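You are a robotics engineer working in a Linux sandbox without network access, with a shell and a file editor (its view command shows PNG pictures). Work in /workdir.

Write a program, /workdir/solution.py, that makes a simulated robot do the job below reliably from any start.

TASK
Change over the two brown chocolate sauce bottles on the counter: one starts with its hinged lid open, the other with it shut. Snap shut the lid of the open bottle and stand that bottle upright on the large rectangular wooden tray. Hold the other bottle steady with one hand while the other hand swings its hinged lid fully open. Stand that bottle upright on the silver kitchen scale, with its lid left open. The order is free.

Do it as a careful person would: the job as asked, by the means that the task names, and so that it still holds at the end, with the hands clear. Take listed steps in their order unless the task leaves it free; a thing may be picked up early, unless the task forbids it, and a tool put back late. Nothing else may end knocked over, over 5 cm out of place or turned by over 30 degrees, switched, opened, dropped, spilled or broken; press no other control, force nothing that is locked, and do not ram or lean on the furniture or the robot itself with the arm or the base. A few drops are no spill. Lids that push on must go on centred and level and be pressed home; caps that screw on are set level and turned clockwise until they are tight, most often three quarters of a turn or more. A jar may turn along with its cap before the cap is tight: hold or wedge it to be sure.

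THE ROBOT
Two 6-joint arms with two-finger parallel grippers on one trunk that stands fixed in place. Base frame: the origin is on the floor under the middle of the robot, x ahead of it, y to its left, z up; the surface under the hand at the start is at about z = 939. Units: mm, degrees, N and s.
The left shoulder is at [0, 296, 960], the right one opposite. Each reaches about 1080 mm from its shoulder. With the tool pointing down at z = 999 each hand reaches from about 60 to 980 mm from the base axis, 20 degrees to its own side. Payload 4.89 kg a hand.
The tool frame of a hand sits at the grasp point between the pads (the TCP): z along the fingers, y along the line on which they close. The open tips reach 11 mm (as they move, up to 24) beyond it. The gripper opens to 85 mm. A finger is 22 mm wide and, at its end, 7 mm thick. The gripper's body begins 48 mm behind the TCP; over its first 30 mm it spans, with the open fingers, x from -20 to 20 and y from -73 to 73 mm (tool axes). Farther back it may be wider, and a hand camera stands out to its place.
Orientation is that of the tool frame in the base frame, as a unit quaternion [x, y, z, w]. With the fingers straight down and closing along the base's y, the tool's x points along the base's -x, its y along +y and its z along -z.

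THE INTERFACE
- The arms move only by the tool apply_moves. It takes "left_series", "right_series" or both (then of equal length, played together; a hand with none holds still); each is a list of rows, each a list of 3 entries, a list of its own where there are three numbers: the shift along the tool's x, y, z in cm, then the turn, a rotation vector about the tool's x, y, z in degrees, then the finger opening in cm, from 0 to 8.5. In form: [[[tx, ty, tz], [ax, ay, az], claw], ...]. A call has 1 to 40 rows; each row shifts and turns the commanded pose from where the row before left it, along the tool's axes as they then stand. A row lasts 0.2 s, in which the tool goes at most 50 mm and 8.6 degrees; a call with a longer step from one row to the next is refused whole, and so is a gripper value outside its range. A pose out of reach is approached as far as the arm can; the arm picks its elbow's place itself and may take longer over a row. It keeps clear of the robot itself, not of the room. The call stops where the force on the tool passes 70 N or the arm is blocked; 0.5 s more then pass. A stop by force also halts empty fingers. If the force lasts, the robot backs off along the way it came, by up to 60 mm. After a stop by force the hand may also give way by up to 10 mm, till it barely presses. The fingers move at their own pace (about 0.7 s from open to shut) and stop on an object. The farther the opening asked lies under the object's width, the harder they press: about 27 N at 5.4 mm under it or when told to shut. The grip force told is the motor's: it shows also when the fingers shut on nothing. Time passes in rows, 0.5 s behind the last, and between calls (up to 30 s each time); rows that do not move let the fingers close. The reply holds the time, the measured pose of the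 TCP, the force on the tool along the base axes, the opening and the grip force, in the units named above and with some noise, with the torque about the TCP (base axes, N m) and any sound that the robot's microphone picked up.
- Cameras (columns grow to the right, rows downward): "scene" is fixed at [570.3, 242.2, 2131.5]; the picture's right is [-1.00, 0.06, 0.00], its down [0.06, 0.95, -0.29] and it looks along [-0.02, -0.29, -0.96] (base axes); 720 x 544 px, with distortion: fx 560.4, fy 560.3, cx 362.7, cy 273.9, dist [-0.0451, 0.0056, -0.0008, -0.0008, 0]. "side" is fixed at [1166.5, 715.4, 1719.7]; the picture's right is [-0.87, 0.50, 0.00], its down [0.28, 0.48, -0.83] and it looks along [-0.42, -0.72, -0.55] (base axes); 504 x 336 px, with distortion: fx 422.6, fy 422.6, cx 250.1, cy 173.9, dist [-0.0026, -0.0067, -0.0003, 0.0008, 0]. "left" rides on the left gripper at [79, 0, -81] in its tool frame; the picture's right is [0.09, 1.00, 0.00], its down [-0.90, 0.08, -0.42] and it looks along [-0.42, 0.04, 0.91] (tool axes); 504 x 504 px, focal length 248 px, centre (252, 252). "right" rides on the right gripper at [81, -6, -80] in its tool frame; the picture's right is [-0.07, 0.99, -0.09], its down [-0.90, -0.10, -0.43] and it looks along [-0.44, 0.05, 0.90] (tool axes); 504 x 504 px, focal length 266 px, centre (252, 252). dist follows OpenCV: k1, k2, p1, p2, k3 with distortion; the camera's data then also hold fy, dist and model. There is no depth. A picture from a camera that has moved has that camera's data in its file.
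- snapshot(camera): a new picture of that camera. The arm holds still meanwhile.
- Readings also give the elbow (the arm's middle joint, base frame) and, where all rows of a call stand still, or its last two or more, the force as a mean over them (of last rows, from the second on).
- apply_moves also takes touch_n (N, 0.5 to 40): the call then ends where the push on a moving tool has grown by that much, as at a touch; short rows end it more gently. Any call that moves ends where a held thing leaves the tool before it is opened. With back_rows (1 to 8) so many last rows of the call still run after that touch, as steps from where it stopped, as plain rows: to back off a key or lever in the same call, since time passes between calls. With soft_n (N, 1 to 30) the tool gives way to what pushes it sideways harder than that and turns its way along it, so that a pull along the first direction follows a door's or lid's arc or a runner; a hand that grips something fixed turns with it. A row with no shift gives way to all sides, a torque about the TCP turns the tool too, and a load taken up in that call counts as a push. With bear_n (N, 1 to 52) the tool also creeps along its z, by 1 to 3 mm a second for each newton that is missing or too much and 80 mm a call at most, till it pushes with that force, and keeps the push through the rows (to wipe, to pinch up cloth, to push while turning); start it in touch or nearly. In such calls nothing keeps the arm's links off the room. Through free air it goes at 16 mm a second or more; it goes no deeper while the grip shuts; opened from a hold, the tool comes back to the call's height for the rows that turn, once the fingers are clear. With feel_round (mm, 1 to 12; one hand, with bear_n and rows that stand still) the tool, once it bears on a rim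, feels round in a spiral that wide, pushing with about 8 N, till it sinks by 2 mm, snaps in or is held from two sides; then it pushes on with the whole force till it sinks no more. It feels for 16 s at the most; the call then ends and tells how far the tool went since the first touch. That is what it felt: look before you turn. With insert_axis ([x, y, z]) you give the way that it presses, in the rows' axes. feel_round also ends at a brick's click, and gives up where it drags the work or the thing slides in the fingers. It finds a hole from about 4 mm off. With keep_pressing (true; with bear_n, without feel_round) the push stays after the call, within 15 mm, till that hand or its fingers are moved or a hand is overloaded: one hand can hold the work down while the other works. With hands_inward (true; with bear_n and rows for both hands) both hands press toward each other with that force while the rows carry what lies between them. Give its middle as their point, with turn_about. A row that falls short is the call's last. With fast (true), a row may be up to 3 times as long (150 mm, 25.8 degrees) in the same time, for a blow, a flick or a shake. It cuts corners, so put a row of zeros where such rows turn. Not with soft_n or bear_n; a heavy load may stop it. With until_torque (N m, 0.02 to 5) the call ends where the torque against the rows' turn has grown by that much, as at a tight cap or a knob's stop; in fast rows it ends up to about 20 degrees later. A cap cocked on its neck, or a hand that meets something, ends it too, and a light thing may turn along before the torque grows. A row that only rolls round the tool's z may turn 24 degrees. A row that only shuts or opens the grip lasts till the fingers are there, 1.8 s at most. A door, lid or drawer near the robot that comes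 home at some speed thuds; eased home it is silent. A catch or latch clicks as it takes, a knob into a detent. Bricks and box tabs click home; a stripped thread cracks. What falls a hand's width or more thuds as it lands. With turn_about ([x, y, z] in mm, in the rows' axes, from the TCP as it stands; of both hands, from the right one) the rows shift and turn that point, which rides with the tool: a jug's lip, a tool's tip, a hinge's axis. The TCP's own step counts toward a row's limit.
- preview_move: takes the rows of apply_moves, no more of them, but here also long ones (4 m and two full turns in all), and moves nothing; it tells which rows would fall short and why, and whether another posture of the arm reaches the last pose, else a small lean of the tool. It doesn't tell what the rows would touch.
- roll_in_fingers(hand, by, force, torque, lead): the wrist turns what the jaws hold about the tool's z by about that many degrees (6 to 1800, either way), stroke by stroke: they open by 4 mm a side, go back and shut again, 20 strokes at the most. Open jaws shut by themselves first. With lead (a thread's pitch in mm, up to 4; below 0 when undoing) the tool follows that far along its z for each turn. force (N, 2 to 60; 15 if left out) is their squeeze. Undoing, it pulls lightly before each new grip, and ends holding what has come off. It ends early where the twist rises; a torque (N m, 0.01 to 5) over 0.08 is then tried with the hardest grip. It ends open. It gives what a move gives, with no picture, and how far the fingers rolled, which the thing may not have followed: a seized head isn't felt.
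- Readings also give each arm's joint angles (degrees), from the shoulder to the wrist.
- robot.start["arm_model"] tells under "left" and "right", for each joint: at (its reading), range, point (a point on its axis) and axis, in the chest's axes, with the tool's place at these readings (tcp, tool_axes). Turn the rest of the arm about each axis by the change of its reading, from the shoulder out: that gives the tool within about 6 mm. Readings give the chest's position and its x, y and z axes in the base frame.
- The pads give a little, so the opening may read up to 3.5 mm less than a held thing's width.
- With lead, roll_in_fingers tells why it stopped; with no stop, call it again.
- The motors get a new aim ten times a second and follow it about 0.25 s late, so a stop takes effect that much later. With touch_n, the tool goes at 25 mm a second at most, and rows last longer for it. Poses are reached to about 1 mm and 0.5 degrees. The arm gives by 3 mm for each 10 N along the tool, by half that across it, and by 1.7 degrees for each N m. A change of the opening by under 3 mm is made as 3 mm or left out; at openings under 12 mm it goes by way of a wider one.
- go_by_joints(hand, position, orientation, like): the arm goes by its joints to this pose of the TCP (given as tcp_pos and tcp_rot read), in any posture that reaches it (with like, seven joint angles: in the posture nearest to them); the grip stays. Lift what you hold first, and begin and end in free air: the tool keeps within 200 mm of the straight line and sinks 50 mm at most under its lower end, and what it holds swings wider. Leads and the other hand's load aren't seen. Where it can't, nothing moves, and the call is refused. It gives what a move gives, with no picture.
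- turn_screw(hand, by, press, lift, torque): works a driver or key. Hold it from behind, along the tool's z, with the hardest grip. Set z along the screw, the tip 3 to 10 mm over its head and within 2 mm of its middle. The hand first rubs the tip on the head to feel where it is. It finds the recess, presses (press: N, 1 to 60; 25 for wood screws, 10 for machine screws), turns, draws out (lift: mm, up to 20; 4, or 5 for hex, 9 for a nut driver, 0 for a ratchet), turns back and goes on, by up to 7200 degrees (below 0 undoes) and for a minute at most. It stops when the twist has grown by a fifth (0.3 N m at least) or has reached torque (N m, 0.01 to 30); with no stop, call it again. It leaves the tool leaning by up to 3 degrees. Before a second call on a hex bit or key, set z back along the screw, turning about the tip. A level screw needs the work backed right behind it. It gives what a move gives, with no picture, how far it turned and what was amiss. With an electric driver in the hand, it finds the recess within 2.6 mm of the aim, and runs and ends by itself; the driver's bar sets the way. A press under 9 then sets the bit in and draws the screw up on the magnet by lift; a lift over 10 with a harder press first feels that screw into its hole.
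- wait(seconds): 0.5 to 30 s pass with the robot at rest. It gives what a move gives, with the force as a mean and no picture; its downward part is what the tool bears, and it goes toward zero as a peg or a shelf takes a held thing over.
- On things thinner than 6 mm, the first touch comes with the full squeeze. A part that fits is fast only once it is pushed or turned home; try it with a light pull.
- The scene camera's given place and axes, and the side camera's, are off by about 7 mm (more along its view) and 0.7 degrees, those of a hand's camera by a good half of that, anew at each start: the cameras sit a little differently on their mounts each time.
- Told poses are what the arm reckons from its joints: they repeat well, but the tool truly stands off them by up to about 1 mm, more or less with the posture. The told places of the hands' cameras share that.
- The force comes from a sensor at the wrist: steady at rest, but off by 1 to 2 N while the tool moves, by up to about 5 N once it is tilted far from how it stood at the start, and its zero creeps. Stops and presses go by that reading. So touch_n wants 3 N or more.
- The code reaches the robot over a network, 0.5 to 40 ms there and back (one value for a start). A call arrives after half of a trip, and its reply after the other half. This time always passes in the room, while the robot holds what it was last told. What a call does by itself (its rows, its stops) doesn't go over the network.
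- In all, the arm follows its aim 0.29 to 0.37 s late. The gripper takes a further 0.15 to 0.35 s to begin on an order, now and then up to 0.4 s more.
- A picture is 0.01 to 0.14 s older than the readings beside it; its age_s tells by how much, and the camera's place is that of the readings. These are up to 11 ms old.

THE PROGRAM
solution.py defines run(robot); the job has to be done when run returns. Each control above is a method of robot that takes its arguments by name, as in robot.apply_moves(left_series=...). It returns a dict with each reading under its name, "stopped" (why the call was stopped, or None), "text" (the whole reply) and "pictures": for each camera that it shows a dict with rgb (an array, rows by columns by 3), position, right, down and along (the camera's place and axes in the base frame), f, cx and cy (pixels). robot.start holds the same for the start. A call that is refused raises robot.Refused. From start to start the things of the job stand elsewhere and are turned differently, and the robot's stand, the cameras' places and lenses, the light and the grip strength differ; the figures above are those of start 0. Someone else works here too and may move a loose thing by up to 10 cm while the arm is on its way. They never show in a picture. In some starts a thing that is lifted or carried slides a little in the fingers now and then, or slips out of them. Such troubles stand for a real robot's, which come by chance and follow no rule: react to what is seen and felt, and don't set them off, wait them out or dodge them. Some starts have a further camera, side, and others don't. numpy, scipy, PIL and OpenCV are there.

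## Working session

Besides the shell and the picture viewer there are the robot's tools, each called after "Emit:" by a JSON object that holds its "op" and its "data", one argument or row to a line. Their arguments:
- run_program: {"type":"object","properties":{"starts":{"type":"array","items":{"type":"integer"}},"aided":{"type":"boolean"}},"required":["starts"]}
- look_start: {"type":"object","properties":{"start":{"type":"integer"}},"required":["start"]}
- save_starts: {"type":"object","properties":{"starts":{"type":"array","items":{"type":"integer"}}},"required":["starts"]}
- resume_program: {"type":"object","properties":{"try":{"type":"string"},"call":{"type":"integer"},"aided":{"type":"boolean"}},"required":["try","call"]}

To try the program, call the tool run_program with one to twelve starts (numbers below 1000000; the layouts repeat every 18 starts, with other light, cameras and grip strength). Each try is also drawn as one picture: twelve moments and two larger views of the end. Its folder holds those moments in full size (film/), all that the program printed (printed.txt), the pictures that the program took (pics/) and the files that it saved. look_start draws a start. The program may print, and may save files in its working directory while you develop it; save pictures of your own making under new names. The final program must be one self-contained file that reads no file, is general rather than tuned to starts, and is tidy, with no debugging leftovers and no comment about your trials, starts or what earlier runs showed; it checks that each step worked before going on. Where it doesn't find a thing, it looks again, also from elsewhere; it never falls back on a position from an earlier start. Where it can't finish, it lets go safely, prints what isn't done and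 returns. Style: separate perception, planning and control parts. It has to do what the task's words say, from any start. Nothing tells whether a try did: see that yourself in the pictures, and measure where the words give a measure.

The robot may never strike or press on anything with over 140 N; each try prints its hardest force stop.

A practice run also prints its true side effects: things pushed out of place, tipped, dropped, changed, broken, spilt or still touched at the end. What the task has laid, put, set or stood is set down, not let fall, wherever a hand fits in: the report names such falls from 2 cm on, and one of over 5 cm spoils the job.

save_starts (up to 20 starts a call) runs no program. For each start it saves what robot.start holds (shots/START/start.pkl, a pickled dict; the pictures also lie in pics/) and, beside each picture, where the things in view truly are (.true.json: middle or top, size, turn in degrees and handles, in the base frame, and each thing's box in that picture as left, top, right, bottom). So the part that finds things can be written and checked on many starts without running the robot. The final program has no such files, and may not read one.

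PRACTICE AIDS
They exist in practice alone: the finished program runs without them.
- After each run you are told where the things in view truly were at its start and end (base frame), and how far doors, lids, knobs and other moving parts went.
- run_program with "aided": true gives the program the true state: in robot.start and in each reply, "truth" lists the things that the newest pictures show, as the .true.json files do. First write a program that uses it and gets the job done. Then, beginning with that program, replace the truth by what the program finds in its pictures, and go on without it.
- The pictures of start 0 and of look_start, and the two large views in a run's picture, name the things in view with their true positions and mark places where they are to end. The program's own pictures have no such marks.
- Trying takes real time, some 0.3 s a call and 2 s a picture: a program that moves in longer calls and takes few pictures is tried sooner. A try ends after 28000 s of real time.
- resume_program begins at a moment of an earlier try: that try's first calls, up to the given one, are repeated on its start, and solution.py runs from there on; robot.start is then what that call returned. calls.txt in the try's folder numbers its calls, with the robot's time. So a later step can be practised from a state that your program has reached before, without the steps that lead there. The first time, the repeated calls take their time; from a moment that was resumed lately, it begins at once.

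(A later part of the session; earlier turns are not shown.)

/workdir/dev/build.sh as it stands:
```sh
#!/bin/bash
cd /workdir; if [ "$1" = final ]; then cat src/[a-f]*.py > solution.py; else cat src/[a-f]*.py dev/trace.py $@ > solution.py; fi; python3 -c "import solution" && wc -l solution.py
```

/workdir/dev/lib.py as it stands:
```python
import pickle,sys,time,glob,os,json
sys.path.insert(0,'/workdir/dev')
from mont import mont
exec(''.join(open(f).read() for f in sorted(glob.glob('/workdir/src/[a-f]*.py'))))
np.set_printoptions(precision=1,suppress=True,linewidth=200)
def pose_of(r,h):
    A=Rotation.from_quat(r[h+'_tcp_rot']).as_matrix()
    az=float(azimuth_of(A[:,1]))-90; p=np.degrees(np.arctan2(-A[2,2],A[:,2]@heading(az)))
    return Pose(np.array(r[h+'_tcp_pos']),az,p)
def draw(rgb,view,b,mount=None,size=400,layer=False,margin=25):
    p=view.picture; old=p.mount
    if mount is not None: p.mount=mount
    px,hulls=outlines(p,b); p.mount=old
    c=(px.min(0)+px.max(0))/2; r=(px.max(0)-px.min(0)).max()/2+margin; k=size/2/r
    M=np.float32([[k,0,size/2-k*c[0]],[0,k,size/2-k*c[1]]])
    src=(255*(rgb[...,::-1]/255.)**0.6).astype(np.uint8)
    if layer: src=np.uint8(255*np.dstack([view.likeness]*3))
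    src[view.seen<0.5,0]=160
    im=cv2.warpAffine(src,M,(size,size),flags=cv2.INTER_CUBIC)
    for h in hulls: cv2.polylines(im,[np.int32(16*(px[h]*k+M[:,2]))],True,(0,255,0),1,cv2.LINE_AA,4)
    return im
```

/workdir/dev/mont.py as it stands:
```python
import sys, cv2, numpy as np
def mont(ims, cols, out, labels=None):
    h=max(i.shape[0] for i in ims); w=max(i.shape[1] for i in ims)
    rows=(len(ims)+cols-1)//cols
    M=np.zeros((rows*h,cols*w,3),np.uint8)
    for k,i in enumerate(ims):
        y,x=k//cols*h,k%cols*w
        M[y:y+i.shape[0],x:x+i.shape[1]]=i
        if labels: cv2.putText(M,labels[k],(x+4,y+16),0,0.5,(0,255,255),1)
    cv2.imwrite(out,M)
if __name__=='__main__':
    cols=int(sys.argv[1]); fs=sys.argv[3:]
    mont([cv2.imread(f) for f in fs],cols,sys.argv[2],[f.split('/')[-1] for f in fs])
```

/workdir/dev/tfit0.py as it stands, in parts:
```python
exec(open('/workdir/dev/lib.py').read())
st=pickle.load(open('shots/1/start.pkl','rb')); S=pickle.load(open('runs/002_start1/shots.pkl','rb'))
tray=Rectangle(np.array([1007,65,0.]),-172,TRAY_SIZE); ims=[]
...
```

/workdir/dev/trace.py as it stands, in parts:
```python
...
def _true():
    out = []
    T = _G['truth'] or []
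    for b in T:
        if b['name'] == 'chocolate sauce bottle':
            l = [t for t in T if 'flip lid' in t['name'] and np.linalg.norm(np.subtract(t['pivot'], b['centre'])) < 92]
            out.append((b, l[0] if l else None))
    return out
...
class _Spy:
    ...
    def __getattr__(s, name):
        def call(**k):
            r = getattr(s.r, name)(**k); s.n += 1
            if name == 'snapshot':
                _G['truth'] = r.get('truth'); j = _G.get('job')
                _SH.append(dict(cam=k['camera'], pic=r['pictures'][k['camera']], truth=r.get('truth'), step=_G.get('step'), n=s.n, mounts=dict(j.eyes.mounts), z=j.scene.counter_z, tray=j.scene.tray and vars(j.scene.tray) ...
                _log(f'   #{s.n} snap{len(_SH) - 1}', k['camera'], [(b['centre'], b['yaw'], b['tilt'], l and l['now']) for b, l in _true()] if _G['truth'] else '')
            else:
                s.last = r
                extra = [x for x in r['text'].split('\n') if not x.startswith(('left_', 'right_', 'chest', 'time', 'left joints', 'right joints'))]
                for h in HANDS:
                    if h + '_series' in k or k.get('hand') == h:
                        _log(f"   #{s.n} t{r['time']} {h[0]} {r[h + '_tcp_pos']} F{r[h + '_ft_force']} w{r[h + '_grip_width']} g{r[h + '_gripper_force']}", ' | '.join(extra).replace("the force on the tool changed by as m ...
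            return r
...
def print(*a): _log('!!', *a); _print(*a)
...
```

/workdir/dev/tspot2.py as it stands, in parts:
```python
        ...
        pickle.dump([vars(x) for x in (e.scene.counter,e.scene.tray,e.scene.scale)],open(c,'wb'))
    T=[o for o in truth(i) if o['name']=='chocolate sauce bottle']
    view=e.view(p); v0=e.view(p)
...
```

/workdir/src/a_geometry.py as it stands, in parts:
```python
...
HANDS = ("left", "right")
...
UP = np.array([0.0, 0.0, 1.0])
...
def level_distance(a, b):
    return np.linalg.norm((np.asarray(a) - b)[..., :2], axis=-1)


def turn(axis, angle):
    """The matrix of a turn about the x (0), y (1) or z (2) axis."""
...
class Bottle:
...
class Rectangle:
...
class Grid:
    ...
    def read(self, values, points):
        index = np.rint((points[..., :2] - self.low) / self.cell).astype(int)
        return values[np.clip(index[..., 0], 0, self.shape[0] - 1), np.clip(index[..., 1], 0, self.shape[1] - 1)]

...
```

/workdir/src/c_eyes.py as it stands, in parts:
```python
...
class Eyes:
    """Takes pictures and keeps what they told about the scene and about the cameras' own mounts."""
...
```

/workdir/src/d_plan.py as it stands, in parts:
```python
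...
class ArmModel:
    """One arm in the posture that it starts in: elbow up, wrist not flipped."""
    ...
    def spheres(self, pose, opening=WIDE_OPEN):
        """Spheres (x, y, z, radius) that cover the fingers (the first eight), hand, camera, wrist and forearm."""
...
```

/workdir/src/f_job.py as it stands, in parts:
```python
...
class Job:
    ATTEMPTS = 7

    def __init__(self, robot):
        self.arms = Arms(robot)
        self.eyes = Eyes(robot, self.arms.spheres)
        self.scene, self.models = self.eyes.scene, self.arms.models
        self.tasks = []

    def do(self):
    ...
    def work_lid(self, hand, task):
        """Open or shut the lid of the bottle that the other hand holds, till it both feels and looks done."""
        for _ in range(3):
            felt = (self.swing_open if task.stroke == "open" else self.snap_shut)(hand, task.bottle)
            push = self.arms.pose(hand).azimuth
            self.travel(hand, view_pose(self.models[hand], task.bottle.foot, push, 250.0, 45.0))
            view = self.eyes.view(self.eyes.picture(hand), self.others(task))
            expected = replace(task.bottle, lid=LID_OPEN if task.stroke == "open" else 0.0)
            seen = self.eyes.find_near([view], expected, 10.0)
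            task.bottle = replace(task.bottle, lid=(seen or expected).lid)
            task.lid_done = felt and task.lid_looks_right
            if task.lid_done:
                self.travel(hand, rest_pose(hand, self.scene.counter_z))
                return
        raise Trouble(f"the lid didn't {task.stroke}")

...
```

View /workdir/v/a.png

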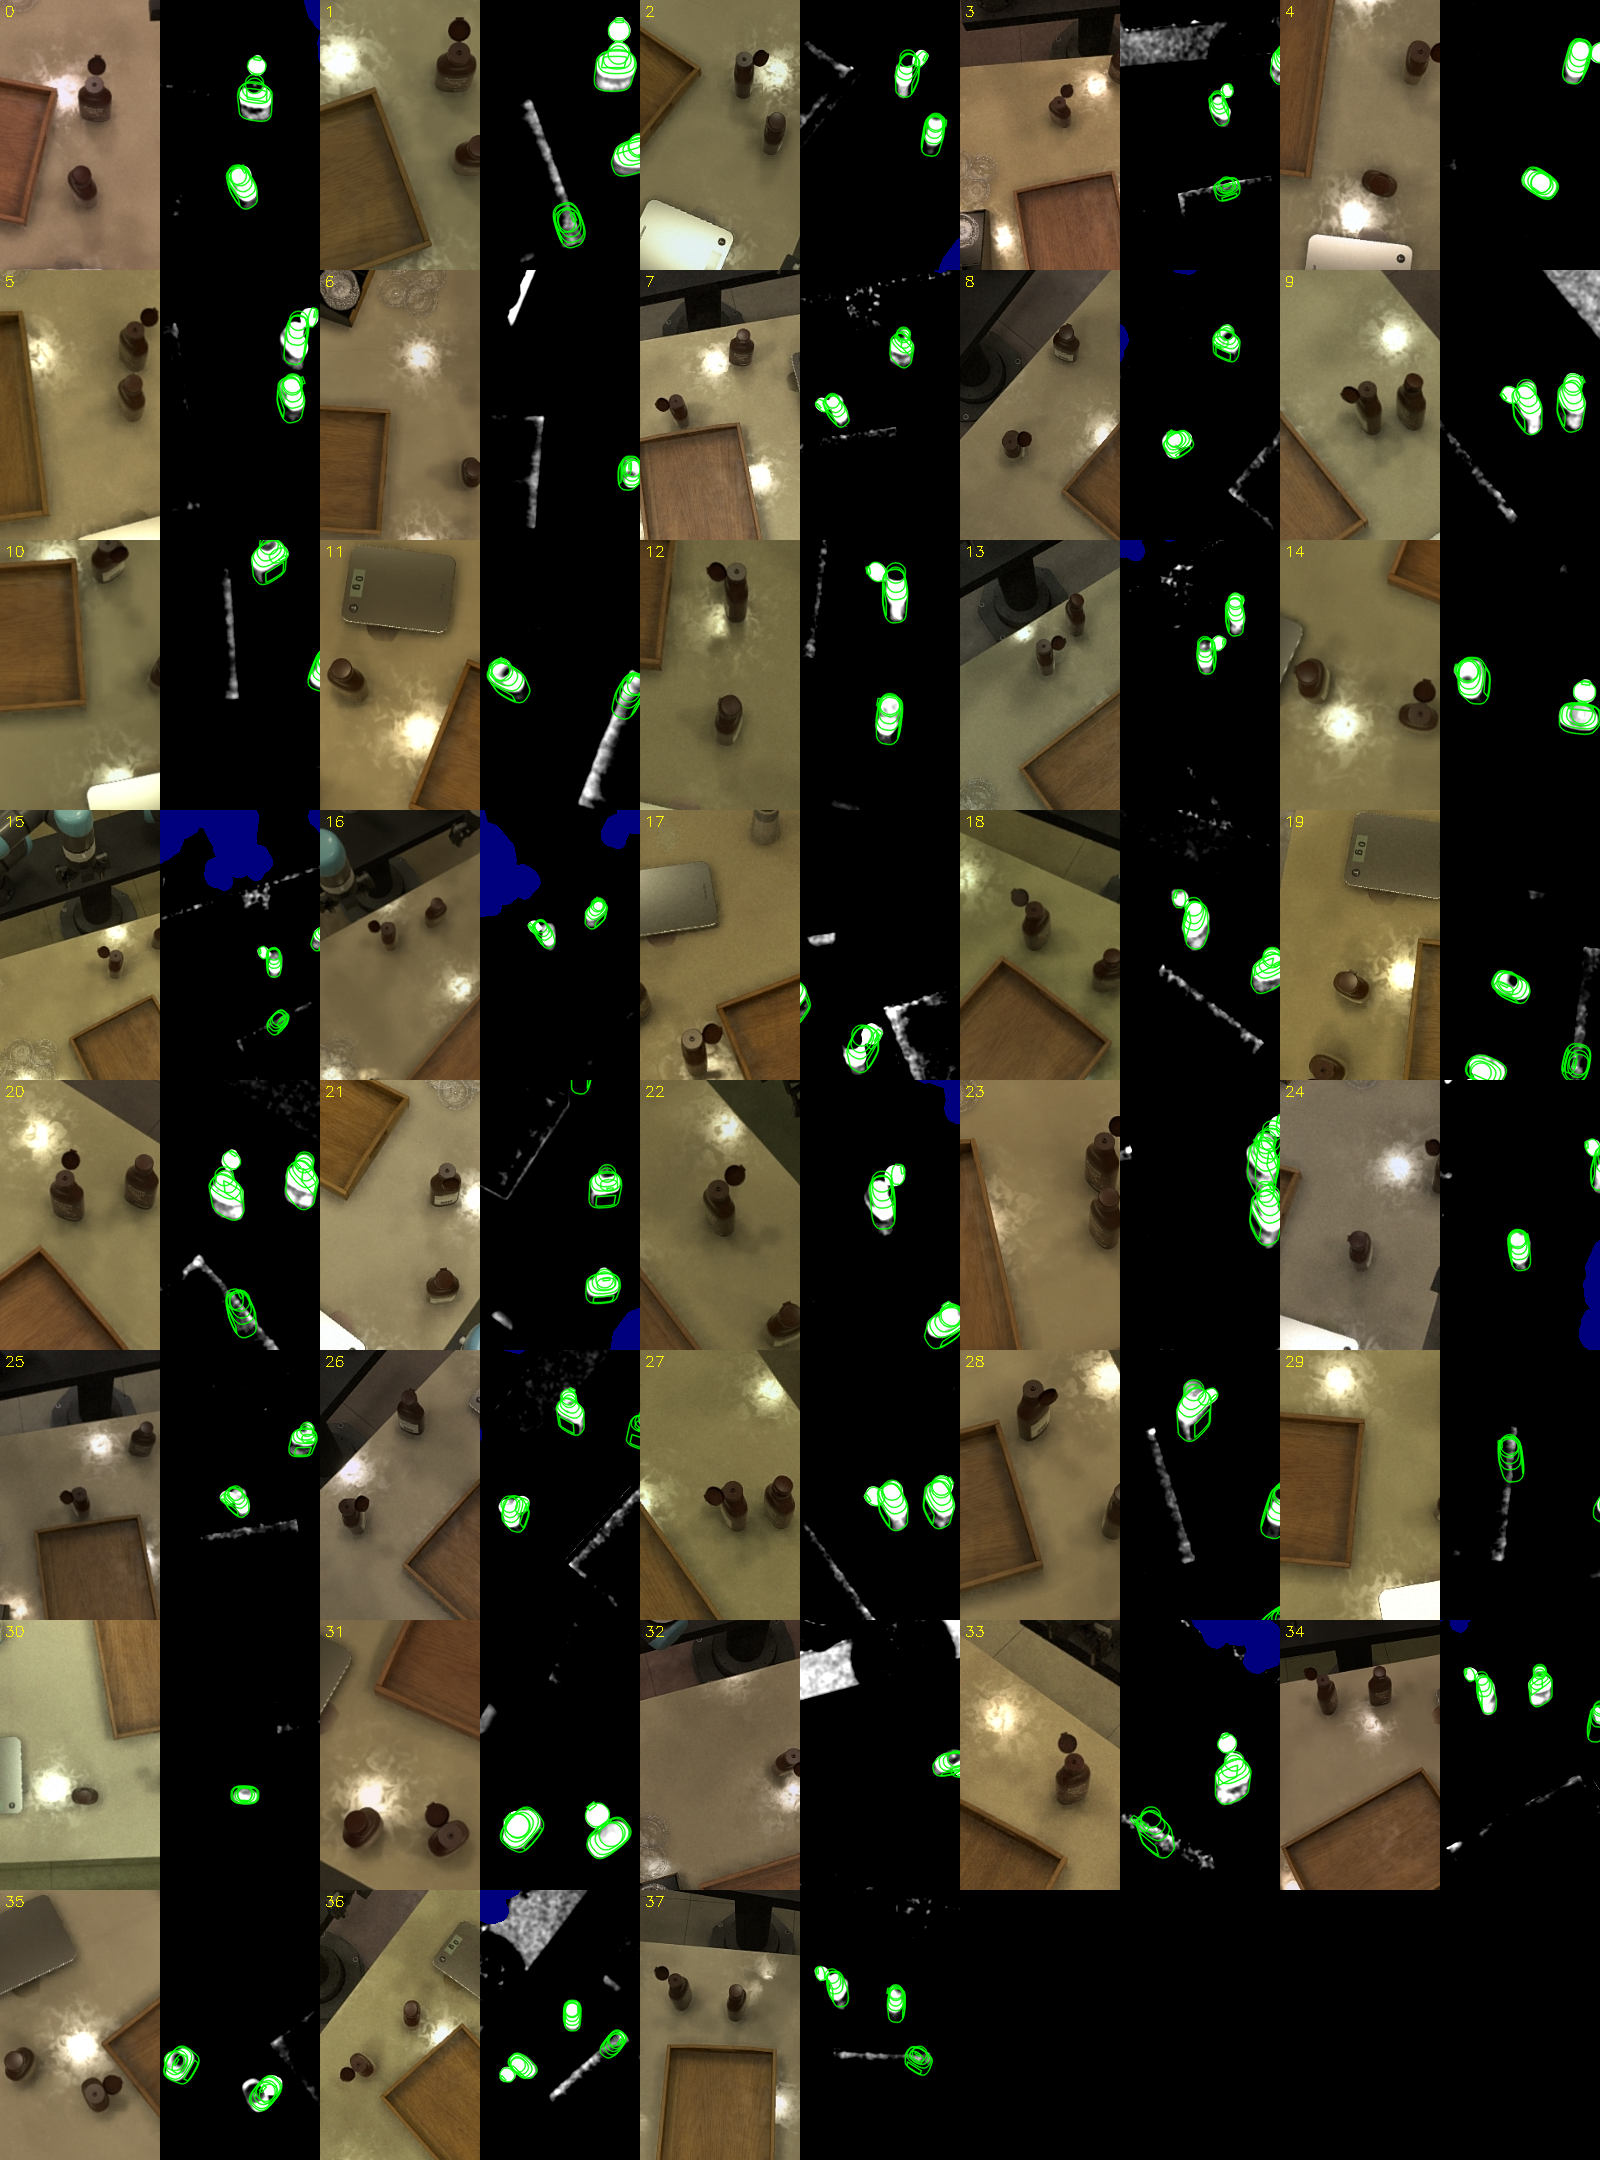

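```bash
cd /workdir && cat >> dev/lib.py <<'E'
class Run:
    def __init__(s,name):
        s.dir=glob.glob(f'/workdir/runs/{int(name):03d}_*')[0] if str(name).isdigit() else name
        d=pickle.load(open(s.dir+'/shots.pkl','rb')); s.start,s.shots=d['start'],d['shots']
        s.files=sorted([f for f in glob.glob(s.dir+'/pics/*.png') if '/000_' not in f[-16:]],key=lambda f:int(os.path.basename(f).split('_')[0]))[-len(s.shots):]
        s.models={h:ArmModel(h,s.start) for h in HANDS}
    def rgb(s,k): return cv2.imread(s.files[k])[...,::-1].copy()
    def eyes(s,k):
        sh=s.shots[k]
        class R: pass
        r=R(); r.start=dict(pictures={'scene':0}); r.snapshot=lambda camera: dict(pictures={camera:dict(sh['pic'],rgb=s.rgb(k))})
        e=Eyes(r,lambda h: s.models[h].spheres(pose_of(sh['read'],h),sh['read'][h+'_grip_width']))
        e.mounts=dict(sh['mounts']); e.scene.counter_z=sh['z']
        e.scene.tray=sh['tray'] and Rectangle(**sh['tray']); e.scene.scale=sh['scale'] and Rectangle(**sh['scale'])
        e.scene.counter=sh.get('counter') and Rectangle(**sh['counter'])
        return e
    def picture(s,k): return s.eyes(k).picture(s.shots[k]['cam'])
    def true(s,k):
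        T=s.shots[k]['truth'] or []; out=[]
        for b in T:
            if b['name']=='chocolate sauce bottle':
                l=[t for t in T if 'flip lid' in t['name'] and np.linalg.norm(np.subtract(t['pivot'],b['centre']))<92]
                out.append(Bottle(np.array(b['centre'])-UP*83.2,turn(2,b['yaw']-90),l[0]['now'] if l else 0.))
        return out
E
cat > dev/show.py <<'E'
exec(open('/workdir/dev/lib.py').read())
ims=[];lab=[]
for a in sys.argv[2:]:
    n,ks=a.split(':'); r=Run(n)
    for k in map(int,ks.split(',')):
        im=r.rgb(k)[...,::-1]; im=(255*(im/255.)**0.7).astype(np.uint8)
        ims.append(cv2.resize(im,None,fx=420/im.shape[0],fy=420/im.shape[0],interpolation=cv2.INTER_AREA)); lab.append(f'{n}:{k} {r.shots[k]["cam"]} {r.shots[k]["step"]}')
mont(ims,int(sys.argv[1]),'/workdir/v/a.png',lab)
E
rm v/a.png; python3 dev/show.py 3 8:11,12,14,19,20,21; head -30 runs/008_start7/calls.txt
```

```text
1 2.2 s apply_moves
2 2.3 s snapshot
3 9.3 s apply_moves
4 9.4 s snapshot
5 12.2 s apply_moves
6 12.3 s snapshot
7 16.7 s apply_moves
8 16.8 s snapshot
9 20.1 s apply_moves
10 22.7 s apply_moves
11 22.8 s snapshot
12 25.6 s apply_moves
13 25.7 s snapshot
14 30.1 s apply_moves
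15 30.2 s snapshot
16 33.8 s apply_moves
17 35.0 s apply_moves
18 35.0 s snapshot
19 41.5 s apply_moves
20 41.5 s snapshot
21 44.0 s apply_moves
22 44.0 s snapshot
23 47.1 s apply_moves
24 51.8 s apply_moves
25 51.8 s snapshot
26 53.5 s apply_moves
27 55.4 s apply_moves
28 56.2 s apply_moves
29 60.8 s apply_moves
30 62.9 s apply_moves
```

View /workdir/v/a.png

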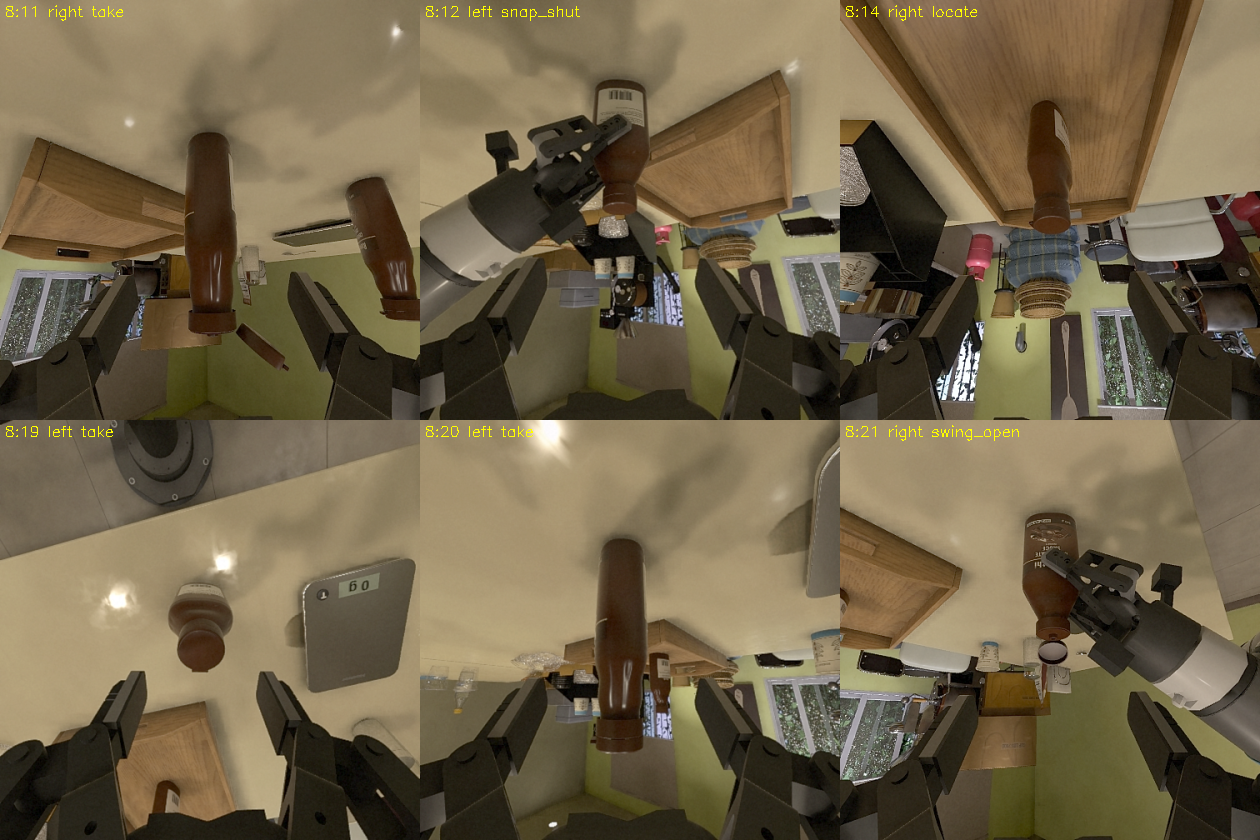

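```bash
cd /workdir && python3 - <<'E'
s=open('src/f_job.py').read()
s=s.replace("""            task.bottle = replace(task.bottle, lid=(seen or expected).lid)
            task.lid_done = felt and task.lid_looks_right
""","""            task.bottle = expected
            task.lid_done = felt
""").replace("ATTEMPTS = 7","ATTEMPTS = 4")
open('src/f_job.py','w').write(s)
s=open('dev/trace.py').read()
s=s.replace("tray=j.scene.tray and","counter=j.scene.counter and vars(j.scene.counter), tray=j.scene.tray and")
open('dev/trace.py','w').write(s)
E
dev/build.sh
```

```text
1383 solution.py
```

Emit:
{"op": "run_program", "data": {
  "starts": [0,1,2,3,4,5,6,8,9],
  "aided": true
}}

```text
start 0: the program ran to its end; ended at 259 s after 113 calls; force stops 0; side effects: syrup bottle tipped; scale was pushed out of place; picture: runs/009_start0/film.png
truly, at the start (base frame, mm): second chocolate sauce bottle flip lid middle [561.0, -233.0, 1115.0], turned to 143.4 degrees (shut 0.0, open 150.0); chocolate sauce bottle middle [569.0, -197.0, 1022.0], turned 169.0 degrees; wooden tray middle [913.0, -154.0, 970.0], turned 165.0 degrees; chocolate sauce bottle middle [603.0, -9.0, 1022.0], turned 121.0 degrees; chocolate sauce bottle flip lid middle [602.0, -10.0, 1116.0], turned to 18.0 degrees (shut 0.0, open 150.0); kitchen scale pan top [688.0, 233.0, 957.0], turned -93.0 degrees; kitchen scale tare button middle [582.0, 183.0, 958.0], slid to -0.0 (shut 0.0, open 2.0); kitchen scale middle [670.0, 234.0, 948.0], turned -93.0 degrees
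truly, at the end (base frame, mm): second chocolate sauce bottle flip lid middle [909.0, -150.0, 1119.0], turned to -0.0 degrees (shut 0.0, open 150.0); chocolate sauce bottle middle [909.0, -150.0, 1031.0], turned 19.0 degrees; wooden tray middle [913.0, -154.0, 970.0], turned 165.0 degrees; chocolate sauce bottle middle [724.0, 262.0, 980.0], turned -7.0 degrees; chocolate sauce bottle flip lid middle [736.0, 353.0, 979.0], turned to 14.3 degrees (shut 0.0, open 150.0); kitchen scale pan top [705.0, 320.0, 957.0], turned -86.0 degrees; kitchen scale tare button middle [606.0, 257.0, 958.0], slid to -0.0 (shut 0.0, open 2.0)
truly, parts that move: second chocolate sauce bottle flip lid turns from 0 (shut) to 150 (open) degrees: 143.4 at the start, -0 to 143.5 on the way, -0 at the end; chocolate sauce bottle flip lid turns from 0 (shut) to 150 (open) degrees: 18 at the start, 13.7 to 150 on the way, 14.3 at the end; kitchen scale tare button slides from 0 (shut) to 2 (open) mm: -0 at the start, -0 to -0 on the way, -0 at the end
Looking again, because a bottle wasn't seen clearly.
Looking again, because a bottle wasn't seen clearly.
Looking again, because a bottle wasn't seen clearly.
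Not done: open a bottle's lid and stand it on the scale.

start 1: the program ran to its end; ended at 242 s after 105 calls; force stops 0; side effects: none; picture: runs/009_start1/film.png
truly, at the start (base frame, mm): second chocolate sauce bottle flip lid middle [644.0, -148.0, 1118.0], turned to 140.4 degrees (shut 0.0, open 150.0); chocolate sauce bottle middle [651.0, -112.0, 1023.0], turned 169.0 degrees; wooden tray middle [1007.0, 65.0, 971.0], turned -172.0 degrees; chocolate sauce bottle middle [655.0, 53.0, 1023.0], turned 169.0 degrees; chocolate sauce bottle flip lid middle [655.0, 53.0, 1111.0], turned to -0.0 degrees (shut 0.0, open 150.0); kitchen scale pan top [692.0, 360.0, 958.0], turned -85.0 degrees; kitchen scale tare button middle [594.0, 297.0, 959.0], slid to -0.0 (shut 0.0, open 2.0)
truly, at the end (base frame, mm): second chocolate sauce bottle flip lid middle [1014.0, 73.0, 1120.0], turned to -0.0 degrees (shut 0.0, open 150.0); chocolate sauce bottle middle [1014.0, 72.0, 1032.0], turned 159.0 degrees; wooden tray middle [1007.0, 65.0, 971.0], turned -172.0 degrees; chocolate sauce bottle middle [687.0, 368.0, 1041.0], turned 0.0 degrees; chocolate sauce bottle flip lid middle [687.0, 405.0, 1133.0], turned to 150.0 degrees (shut 0.0, open 150.0); kitchen scale pan top [692.0, 360.0, 958.0], turned -85.0 degrees; kitchen scale tare button middle [594.0, 297.0, 959.0], slid to -0.0 (shut 0.0, open 2.0)
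truly, parts that move: second chocolate sauce bottle flip lid turns from 0 (shut) to 150 (open) degrees: 140.4 at the start, -0 to 140.4 on the way, -0 at the end; chocolate sauce bottle flip lid turns from 0 (shut) to 150 (open) degrees: -0 at the start, -0 to 150 on the way, 150 at the end; kitchen scale tare button slides from 0 (shut) to 2 (open) mm: -0 at the start, -0 to -0 on the way, -0 at the end; top counter chest drawer slides from 0 (shut) to 475 (open) mm: 0 at the start, 0 to 0 on the way, 0 at the end

start 2: the program ran to its end; ended at 415 s after 182 calls; force stops 0; side effects: none; picture: runs/009_start2/film.png
truly, at the start (base frame, mm): second chocolate sauce bottle flip lid middle [663.0, -316.0, 1124.0], turned to 141.3 degrees (shut 0.0, open 150.0); chocolate sauce bottle middle [696.0, -302.0, 1030.0], turned 113.0 degrees; wooden tray middle [1052.0, -156.0, 978.0], turned -8.0 degrees; chocolate sauce bottle middle [567.0, -208.0, 1030.0], turned 104.0 degrees; chocolate sauce bottle flip lid middle [567.0, -208.0, 1118.0], turned to -0.0 degrees (shut 0.0, open 150.0); kitchen scale pan top [655.0, 126.0, 965.0], turned -84.0 degrees; kitchen scale tare button middle [557.0, 61.0, 966.0], slid to -0.0 (shut 0.0, open 2.0); kitchen scale middle [637.0, 124.0, 956.0], turned -84.0 degrees
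truly, at the end (base frame, mm): second chocolate sauce bottle flip lid middle [1050.0, -155.0, 1127.0], turned to -0.0 degrees (shut 0.0, open 150.0); chocolate sauce bottle middle [1050.0, -155.0, 1039.0], turned 21.0 degrees; wooden tray middle [1052.0, -156.0, 978.0], turned -8.0 degrees; chocolate sauce bottle middle [656.0, 128.0, 1048.0], turned 152.0 degrees; chocolate sauce bottle flip lid middle [657.0, 128.0, 1136.0], turned to -0.0 degrees (shut 0.0, open 150.0); kitchen scale pan top [655.0, 126.0, 965.0], turned -84.0 degrees
truly, parts that move: second chocolate sauce bottle flip lid turns from 0 (shut) to 150 (open) degrees: 141.3 at the start, -0 to 141.3 on the way, -0 at the end; chocolate sauce bottle flip lid turns from 0 (shut) to 150 (open) degrees: -0 at the start, -0 to -0 on the way, -0 at the end; kitchen scale tare button slides from 0 (shut) to 2 (open) mm: -0 at the start, -0 to -0 on the way, -0 at the end; top counter chest drawer slides from 0 (shut) to 475 (open) mm: 0 at the start, 0 to 0 on the way, 0 at the end
Looking again, because the bottle no longer stands as it did.
Looking again, because the bottle no longer stands as it did.
Looking again, because the left arm was stopped in row 25 (left hand): the held thing left the tool; the commanded pose is now the measured one.
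Not done: open a bottle's lid and stand it on the scale.

start 3: the program ran to its end; ended at 245 s after 114 calls; force stops 0; side effects: syrup bottle tipped; scale was pushed out of place; picture: runs/009_start3/film.png
truly, at the start (base frame, mm): second chocolate sauce bottle flip lid middle [607.0, -202.0, 1115.0], turned to 150.0 degrees (shut 0.0, open 150.0); chocolate sauce bottle middle [634.0, -228.0, 1024.0], turned 45.0 degrees; wooden tray middle [1067.0, -226.0, 971.0], turned 4.0 degrees; chocolate sauce bottle middle [509.0, -23.0, 1024.0], turned 42.0 degrees; chocolate sauce bottle flip lid middle [506.0, -21.0, 1120.0], turned to 27.4 degrees (shut 0.0, open 150.0); kitchen scale pan top [706.0, 246.0, 958.0], turned -92.0 degrees; kitchen scale tare button middle [600.0, 195.0, 960.0], slid to -0.0 (shut 0.0, open 2.0)
truly, at the end (base frame, mm): second chocolate sauce bottle flip lid middle [607.0, -202.0, 1115.0], turned to 150.0 degrees (shut 0.0, open 150.0); chocolate sauce bottle middle [634.0, -228.0, 1024.0], turned 45.0 degrees; wooden tray middle [1067.0, -226.0, 971.0], turned 4.0 degrees; chocolate sauce bottle middle [720.0, 257.0, 982.0], turned -9.0 degrees; chocolate sauce bottle flip lid middle [737.0, 357.0, 974.0], turned to 50.0 degrees (shut 0.0, open 150.0); kitchen scale pan top [723.0, 313.0, 958.0], turned -91.0 degrees; kitchen scale tare button middle [618.0, 260.0, 960.0], slid to -0.0 (shut 0.0, open 2.0)
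truly, parts that move: second chocolate sauce bottle flip lid turns from 0 (shut) to 150 (open) degrees: 150 at the start, 150 to 150 on the way, 150 at the end; chocolate sauce bottle flip lid turns from 0 (shut) to 150 (open) degrees: 27.4 at the start, 27.2 to 150 on the way, 50 at the end; kitchen scale tare button slides from 0 (shut) to 2 (open) mm: -0 at the start, -0 to -0 on the way, -0 at the end; top counter chest drawer slides from 0 (shut) to 475 (open) mm: 0 at the start, 0 to 0 on the way, 0 at the end
Looking again, because the bottle no longer stands as it did.
Looking again, because the bottle no longer stands as it did.
Looking again, because the bottle no longer stands as it did.
Looking again, because the bottle no longer stands as it did.
Looking again, because the bottle no longer stands as it did.
Looking again, because the left hand doesn't hold the bottle as it should.
Looking again, because a bottle wasn't seen clearly.
Looking again, because a bottle wasn't seen clearly.
Not done: shut a bottle's lid and stand it on the tray.
Not done: open a bottle's lid and stand it on the scale.

start 4: the program ran to its end; ended at 206 s after 99 calls; force stops 0; side effects: none; picture: runs/009_start4/film.png
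truly, at the start (base frame, mm): second chocolate sauce bottle flip lid middle [542.0, -162.0, 1110.0], turned to 150.0 degrees (shut 0.0, open 150.0); chocolate sauce bottle middle [579.0, -160.0, 1019.0], turned 93.0 degrees; wooden tray middle [916.0, -103.0, 967.0], turned 95.0 degrees; chocolate sauce bottle middle [602.0, 96.0, 1019.0], turned -11.0 degrees; chocolate sauce bottle flip lid middle [603.0, 98.0, 1114.0], turned to 22.1 degrees (shut 0.0, open 150.0); kitchen scale pan top [624.0, 301.0, 954.0], turned -85.0 degrees; kitchen scale tare button middle [525.0, 238.0, 955.0], slid to -0.0 (shut 0.0, open 2.0); kitchen scale middle [606.0, 300.0, 945.0], turned -85.0 degrees
truly, at the end (base frame, mm): second chocolate sauce bottle flip lid middle [542.0, -162.0, 1110.0], turned to 150.0 degrees (shut 0.0, open 150.0); chocolate sauce bottle middle [579.0, -160.0, 1019.0], turned 93.0 degrees; wooden tray middle [916.0, -103.0, 967.0], turned 95.0 degrees; chocolate sauce bottle middle [626.0, 302.0, 1037.0], turned -9.0 degrees; chocolate sauce bottle flip lid middle [632.0, 339.0, 1128.0], turned to 150.0 degrees (shut 0.0, open 150.0); kitchen scale pan top [624.0, 301.0, 954.0], turned -85.0 degrees; kitchen scale tare button middle [525.0, 238.0, 955.0], slid to -0.0 (shut 0.0, open 2.0); kitchen scale middle [606.0, 300.0, 945.0], turned -85.0 degrees
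truly, parts that move: second chocolate sauce bottle flip lid turns from 0 (shut) to 150 (open) degrees: 150 at the start, 150 to 150 on the way, 150 at the end; chocolate sauce bottle flip lid turns from 0 (shut) to 150 (open) degrees: 22.1 at the start, 21.7 to 150 on the way, 150 at the end; kitchen scale tare button slides from 0 (shut) to 2 (open) mm: -0 at the start, -0 to -0 on the way, -0 at the end
Looking again, because the bottle no longer stands as it did.
Looking again, because the bottle no longer stands as it did.
Looking again, because the bottle no longer stands as it did.
Looking again, because the bottle no longer stands as it did.
Not done: shut a bottle's lid and stand it on the tray.

start 5: the program ran to its end; ended at 281 s after 126 calls; force stops 0; side effects: none; picture: runs/009_start5/film.png
truly, at the start (base frame, mm): second chocolate sauce bottle flip lid middle [511.0, -263.0, 1116.0], turned to 138.9 degrees (shut 0.0, open 150.0); chocolate sauce bottle middle [543.0, -248.0, 1022.0], turned 115.0 degrees; wooden tray middle [930.0, -174.0, 969.0], turned 87.0 degrees; chocolate sauce bottle middle [572.0, -136.0, 1022.0], turned 106.0 degrees; chocolate sauce bottle flip lid middle [573.0, -136.0, 1109.0], turned to -0.0 degrees (shut 0.0, open 150.0); kitchen scale pan top [651.0, 199.0, 956.0], turned -87.0 degrees; kitchen scale tare button middle [551.0, 139.0, 958.0], slid to -0.0 (shut 0.0, open 2.0)
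truly, at the end (base frame, mm): second chocolate sauce bottle flip lid middle [934.0, -164.0, 1118.0], turned to -0.0 degrees (shut 0.0, open 150.0); chocolate sauce bottle middle [934.0, -163.0, 1031.0], turned 41.0 degrees; wooden tray middle [930.0, -174.0, 969.0], turned 87.0 degrees; chocolate sauce bottle middle [650.0, 201.0, 1040.0], turned -19.0 degrees; chocolate sauce bottle flip lid middle [662.0, 237.0, 1131.0], turned to 150.0 degrees (shut 0.0, open 150.0); kitchen scale pan top [651.0, 199.0, 956.0], turned -87.0 degrees; kitchen scale tare button middle [551.0, 139.0, 958.0], slid to -0.0 (shut 0.0, open 2.0)
truly, parts that move: second chocolate sauce bottle flip lid turns from 0 (shut) to 150 (open) degrees: 138.9 at the start, -0 to 139.1 on the way, -0 at the end; chocolate sauce bottle flip lid turns from 0 (shut) to 150 (open) degrees: -0 at the start, -0 to 150 on the way, 150 at the end; kitchen scale tare button slides from 0 (shut) to 2 (open) mm: -0 at the start, -0 to -0 on the way, -0 at the end
Looking again, because the bottle no longer stands as it did.
Looking again, because nothing was felt under the bottle.
Looking again, because a bottle wasn't seen clearly.
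Looking again, because a bottle wasn't seen clearly.
Looking again, because a bottle wasn't seen clearly.
Not done: shut a bottle's lid and stand it on the tray.

start 6: the program ran to its end; ended at 228 s after 102 calls; force stops 0; side effects: none; picture: runs/009_start6/film.png
truly, at the start (base frame, mm): second chocolate sauce bottle flip lid middle [520.0, -198.0, 1114.0], turned to 145.9 degrees (shut 0.0, open 150.0); chocolate sauce bottle middle [483.0, -200.0, 1021.0], turned -86.0 degrees; wooden tray middle [1025.0, 88.0, 969.0], turned 5.0 degrees; chocolate sauce bottle middle [592.0, 50.0, 1021.0], turned 103.0 degrees; chocolate sauce bottle flip lid middle [593.0, 50.0, 1109.0], turned to -0.0 degrees (shut 0.0, open 150.0); kitchen scale pan top [640.0, 326.0, 956.0], turned -86.0 degrees; kitchen scale tare button middle [541.0, 264.0, 957.0], slid to -0.0 (shut 0.0, open 2.0); kitchen scale middle [622.0, 325.0, 947.0], turned -86.0 degrees
truly, at the end (base frame, mm): second chocolate sauce bottle flip lid middle [1024.0, 80.0, 1118.0], turned to -0.0 degrees (shut 0.0, open 150.0); chocolate sauce bottle middle [1024.0, 80.0, 1031.0], turned 160.0 degrees; wooden tray middle [1025.0, 88.0, 969.0], turned 5.0 degrees; chocolate sauce bottle middle [644.0, 324.0, 1039.0], turned -11.0 degrees; chocolate sauce bottle flip lid middle [651.0, 361.0, 1131.0], turned to 150.0 degrees (shut 0.0, open 150.0); kitchen scale pan top [640.0, 326.0, 956.0], turned -86.0 degrees; kitchen scale tare button middle [541.0, 264.0, 957.0], slid to -0.0 (shut 0.0, open 2.0); kitchen scale middle [622.0, 325.0, 947.0], turned -86.0 degrees
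truly, parts that move: second chocolate sauce bottle flip lid turns from 0 (shut) to 150 (open) degrees: 145.9 at the start, -0 to 146 on the way, -0 at the end; chocolate sauce bottle flip lid turns from 0 (shut) to 150 (open) degrees: -0 at the start, -0 to 150 on the way, 150 at the end; kitchen scale tare button slides from 0 (shut) to 2 (open) mm: -0 at the start, -0 to -0 on the way, -0 at the end; second counter chest drawer slides from 0 (shut) to 475 (open) mm: 0 at the start, 0 to 0 on the way, 0 at the end

start 8: the program ran to its end; ended at 356 s after 163 calls; force stops 0; side effects: none; picture: runs/009_start8/film.png
truly, at the start (base frame, mm): second chocolate sauce bottle flip lid middle [537.0, -181.0, 1123.0], turned to 145.5 degrees (shut 0.0, open 150.0); chocolate sauce bottle middle [509.0, -204.0, 1030.0], turned -50.0 degrees; wooden tray middle [919.0, -99.0, 978.0], turned -6.0 degrees; chocolate sauce bottle middle [465.0, 96.0, 1030.0], turned -167.0 degrees; chocolate sauce bottle flip lid middle [465.0, 94.0, 1125.0], turned to 22.1 degrees (shut 0.0, open 150.0); kitchen scale pan top [682.0, 310.0, 965.0], turned -95.0 degrees; kitchen scale tare button middle [574.0, 264.0, 966.0], slid to -0.0 (shut 0.0, open 2.0)
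truly, at the end (base frame, mm): second chocolate sauce bottle flip lid middle [537.0, -181.0, 1123.0], turned to 145.5 degrees (shut 0.0, open 150.0); chocolate sauce bottle middle [509.0, -204.0, 1030.0], turned -50.0 degrees; wooden tray middle [919.0, -99.0, 978.0], turned -6.0 degrees; chocolate sauce bottle middle [485.0, 335.0, 1030.0], turned -32.0 degrees; chocolate sauce bottle flip lid middle [499.0, 357.0, 1133.0], turned to 102.0 degrees (shut 0.0, open 150.0); kitchen scale pan top [682.0, 310.0, 965.0], turned -95.0 degrees; kitchen scale tare button middle [574.0, 264.0, 966.0], slid to -0.0 (shut 0.0, open 2.0)
truly, parts that move: second chocolate sauce bottle flip lid turns from 0 (shut) to 150 (open) degrees: 145.5 at the start, 145.5 to 145.5 on the way, 145.5 at the end; chocolate sauce bottle flip lid turns from 0 (shut) to 150 (open) degrees: 22.1 at the start, 22 to 150 on the way, 102 at the end; kitchen scale tare button slides from 0 (shut) to 2 (open) mm: -0 at the start, -0 to -0 on the way, -0 at the end; top counter chest drawer slides from 0 (shut) to 475 (open) mm: 0 at the start, 0 to 0 on the way, 0 at the end
Looking again, because the bottle no longer stands as it did.
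Looking again, because the bottle no longer stands as it did.
Looking again, because the bottle no longer stands as it did.
Looking again, because the bottle no longer stands as it did.
Looking again, because nothing was felt under the bottle.
Looking again, because nothing was felt under the bottle.
Not done: shut a bottle's lid and stand it on the tray.
Not done: open a bottle's lid and stand it on the scale.

start 9: the program ran to its end; ended at 351 s after 150 calls; force stops 0; side effects: none; picture: runs/009_start9/film.png
truly, at the start (base frame, mm): second chocolate sauce bottle flip lid middle [779.0, -163.0, 1111.0], turned to 150.0 degrees (shut 0.0, open 150.0); chocolate sauce bottle middle [743.0, -156.0, 1020.0], turned -102.0 degrees; wooden tray middle [1042.0, -208.0, 968.0], turned -91.0 degrees; chocolate sauce bottle middle [666.0, -105.0, 1020.0], turned 87.0 degrees; chocolate sauce bottle flip lid middle [664.0, -105.0, 1115.0], turned to 20.7 degrees (shut 0.0, open 150.0); kitchen scale pan top [787.0, 217.0, 955.0], turned -96.0 degrees
truly, at the end (base frame, mm): second chocolate sauce bottle flip lid middle [779.0, -163.0, 1111.0], turned to 150.0 degrees (shut 0.0, open 150.0); chocolate sauce bottle middle [743.0, -156.0, 1020.0], turned -102.0 degrees; wooden tray middle [1042.0, -208.0, 968.0], turned -91.0 degrees; chocolate sauce bottle middle [789.0, 215.0, 1038.0], turned -19.0 degrees; chocolate sauce bottle flip lid middle [801.0, 251.0, 1129.0], turned to 150.0 degrees (shut 0.0, open 150.0); kitchen scale pan top [787.0, 217.0, 955.0], turned -96.0 degrees
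truly, parts that move: second chocolate sauce bottle flip lid turns from 0 (shut) to 150 (open) degrees: 150 at the start, 150 to 150 on the way, 150 at the end; chocolate sauce bottle flip lid turns from 0 (shut) to 150 (open) degrees: 20.7 at the start, 20.4 to 150 on the way, 150 at the end; kitchen scale tare button slides from 0 (shut) to 2 (open) mm: -0 at the start, -0 to -0 on the way, -0 at the end; top counter chest drawer slides from 0 (shut) to 475 (open) mm: 0 at the start, 0 to 0 on the way, 0 at the end
Looking again, because the bottle no longer stands as it did.
Looking again, because the bottle no longer stands as it did.
Looking again, because the bottle no longer stands as it did.
Looking again, because the bottle no longer stands as it did.
Looking again, because the bottle no longer stands as it did.
Looking again, because nothing was felt under the bottle.
Not done: shut a bottle's lid and stand it on the tray.
Not done: open a bottle's lid and stand it on the scale.
```

```bash
cd /workdir; sed -i "s|s.dir=glob.glob.*|s.dir='/workdir/runs/%03d_start%s'%(int(name.split('_')[0]),name.split('_')[1]) if name[0].isdigit() else name; s.name=s.dir.split('/')[-1].replace('start','').lstrip('0')|" dev/lib.py; cat > dev/moves.py <<'E'
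exec(open('/workdir/dev/lib.py').read())
for d in sorted(sum((glob.glob(f'/workdir/runs/{int(a):03d}_*') for a in sys.argv[1:]),[])):
    r=Run(d); last={}
    for k,s in enumerate(r.shots):
        for t in s['truth'] or []:
            if t['name'] in ('wooden tray','kitchen scale pan'):
                c=np.array(t.get('centre',t.get('top')))
                if t['name'] in last and level_distance(c,last[t['name']][0])>3: print(r.name,t['name'],last[t['name']],'->',c,t['yaw'],k,s['step'],s['n'])
                last[t['name']]=(c,t['yaw'],k,s['step'],s['n'])
E
python3 dev/moves.py 9; for s in 3 4 8 9 2 5; do echo "--- $s"; grep -B4 "no longer" runs/009_start$s/log.txt | grep -v "^--" | cut -c1-170 | head -10; done
```

```text
9_0 kitchen scale pan (array([688., 233., 957.]), -93.0, 21, 'swing_open', 88) -> [705. 320. 957.] -86.0 22 look_over 96
9_3 kitchen scale pan (array([706., 246., 958.]), -92.0, 32, 'swing_open', 96) -> [723. 313. 958.] -91.0 33 look_over 103
--- 3
== take right shut
   #24 t54.3 r [633.9, -230.1, 1164.9] F[-0.3, 0.7, -0.8] w66.3 g0.0 
   #25 snap10 right [([634, -228, 1024], 45, 0, 150.0), ([509, -23, 1024], 42, 0, 27.4)]
   find_near -> B([ 632.5 -227.9  942.8] f135 l-29 s0.980 ERR[-1.5  0.1  0.4] top-1.1 yaw180 tilt0 truelid150.0) 0.1s
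!! Looking again, because the bottle no longer stands as it did.
== take right shut
   #33 t74.5 r [633.6, -229.3, 1166.5] F[-0.2, 0.3, -1] w66.3 g0.1 
   #34 snap14 right [([634, -228, 1024], 45, 0, 150.0), ([509, -23, 1024], 42, 0, 27.4)]
   find_near -> B([ 633.6 -229.1  941.3] f130 l-30 s0.980 ERR[-0.4 -1.1 -1.2] top-2.7 yaw175 tilt0 truelid150.0) 0.1s
!! Looking again, because the bottle no longer stands as it did.
--- 4
== take right shut
   #24 t53.2 r [577.1, -159.6, 1161.7] F[0, -0.3, -0.5] w66.3 g0.1 
   #25 snap10 right [([579, -160, 1019], 93, 0, 150.0), ([602, 96, 1019], -11, 0, 22.1)]
   find_near -> B([ 578.8 -159.1  936.3] f-171 l-28 s0.993 ERR[-0.2  0.9 -0. ] top-0.4 yaw-174 tilt0 truelid150.0) 0.1s
!! Looking again, because the bottle no longer stands as it did.
== take right shut
   #33 t72.7 r [579, -160, 1162.3] F[-0.1, -0.5, -0.1] w65.9 g0.0 
   #34 snap14 right [([579, -160, 1019], 93, 0, 150.0), ([602, 96, 1019], -11, 0, 22.1)]
   find_near -> B([ 578.2 -159.1  936.7] f-165 l-28 s0.993 ERR[-0.8  0.9  0.4] top-0.1 yaw-168 tilt0 truelid150.0) 0.1s
!! Looking again, because the bottle no longer stands as it did.
--- 8
== take right shut
   #24 t55.0 r [509, -204.3, 1173.2] F[-0.1, 0, -0.3] w66.5 g0.0 
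   #25 snap10 right [([509, -204, 1030], -50, 0, 145.5), ([465, 96, 1030], -167, 0, 22.1)]
   find_near -> B([ 511.7 -201.2  948.3] f-107 l-5 s0.988 ERR[2.7 2.8 0.5] top-0.4 yaw33 tilt0 truelid145.5) 0.1s
!! Looking again, because the bottle no longer stands as it did.
== take right shut
   #33 t78.5 r [509, -203.9, 1174.4] F[-0.3, 0.3, -0.1] w66.5 g0.1 
   #34 snap14 right [([509, -204, 1030], -50, 0, 145.5), ([465, 96, 1030], -167, 0, 22.1)]
   find_near -> B([ 509.6 -204.7  948.5] f44 l-29 s0.988 ERR[ 0.6 -0.7  0.7] top-0.2 yaw-176 tilt0 truelid145.5) 0.2s
!! Looking again, because the bottle no longer stands as it did.
--- 9
== take right shut
   #24 t60.0 r [742.9, -155, 1161.4] F[0.2, -0.6, 0.6] w66.4 g0.0 
   #25 snap10 right [([743, -156, 1020], -102, 0, 150.0), ([666, -105, 1020], 87, 0, 20.7)]
   find_near -> B([ 743.8 -156.2  939.7] f-8 l-23 s0.982 ERR[ 0.8 -0.2  1.5] top0.1 yaw-176 tilt0 truelid150.0) 0.1s
!! Looking again, because the bottle no longer stands as it did.
== take right shut
   #33 t86.1 r [743.1, -156.9, 1162.7] F[-0.1, 0.3, -0.1] w66.4 g0.1 
   #34 snap14 right [([743, -156, 1020], -102, 0, 150.0), ([666, -105, 1020], 87, 0, 20.7)]
   find_near -> B([ 741.4 -155.9  938.7] f-26 l139 s0.982 ERR[-1.6  0.1  0.4] top-1.0 yaw166 tilt0 truelid150.0) 0.1s
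!! Looking again, because the bottle no longer stands as it did.
--- 2
== take right shut
   #24 t56.4 r [696.4, -303.3, 1174.4] F[0.5, -0.4, 1.3] w65.9 g0.0 
   #25 snap10 right [([696, -302, 1030], 113, 0, 141.3), ([567, -208, 1030], 104, 0, -0.0)]
   find_near -> B([ 697.  -302.6  950. ] f6 l124 s0.992 ERR[ 1.  -0.6  2.6] top2.0 yaw-17 tilt0 truelid141.3) 0.1s
!! Looking again, because the bottle no longer stands as it did.
== take left open
   #84 t206.4 l [521.1, -147.6, 1090.8] F[-0.2, -0.7, 1.2] w85.1 g0.0 
   #85 snap24 left [([1050, -155, 1039], 21, 0, -0.0), ([555, -172, 1030], -45, 0, -0.0)]
   find_near -> B([ 558.2 -175.5  948.2] f-139 l-0 s1.002 ERR[ 3.2 -3.5  1.5] top1.8 yaw-4 tilt0 truelid-0.0) 0.2s
!! Looking again, because the bottle no longer stands as it did.
--- 5
== take right shut
   #33 t68.8 r [507.3, -317.4, 1080.7] F[-0.5, -0.1, 1.1] w85.2 g0.1 
   #34 snap11 right [([533, -294, 1022], 40, 0, 139.1), ([572, -136, 1022], 106, 0, -0.0)]
   find_near -> B([ 537.1 -291.9  940.9] f-51 l138 s0.994 ERR[4.1 2.1 1.6] top1.2 yaw-1 tilt0 truelid139.1) 0.2s
!! Looking again, because the bottle no longer stands as it did.
```

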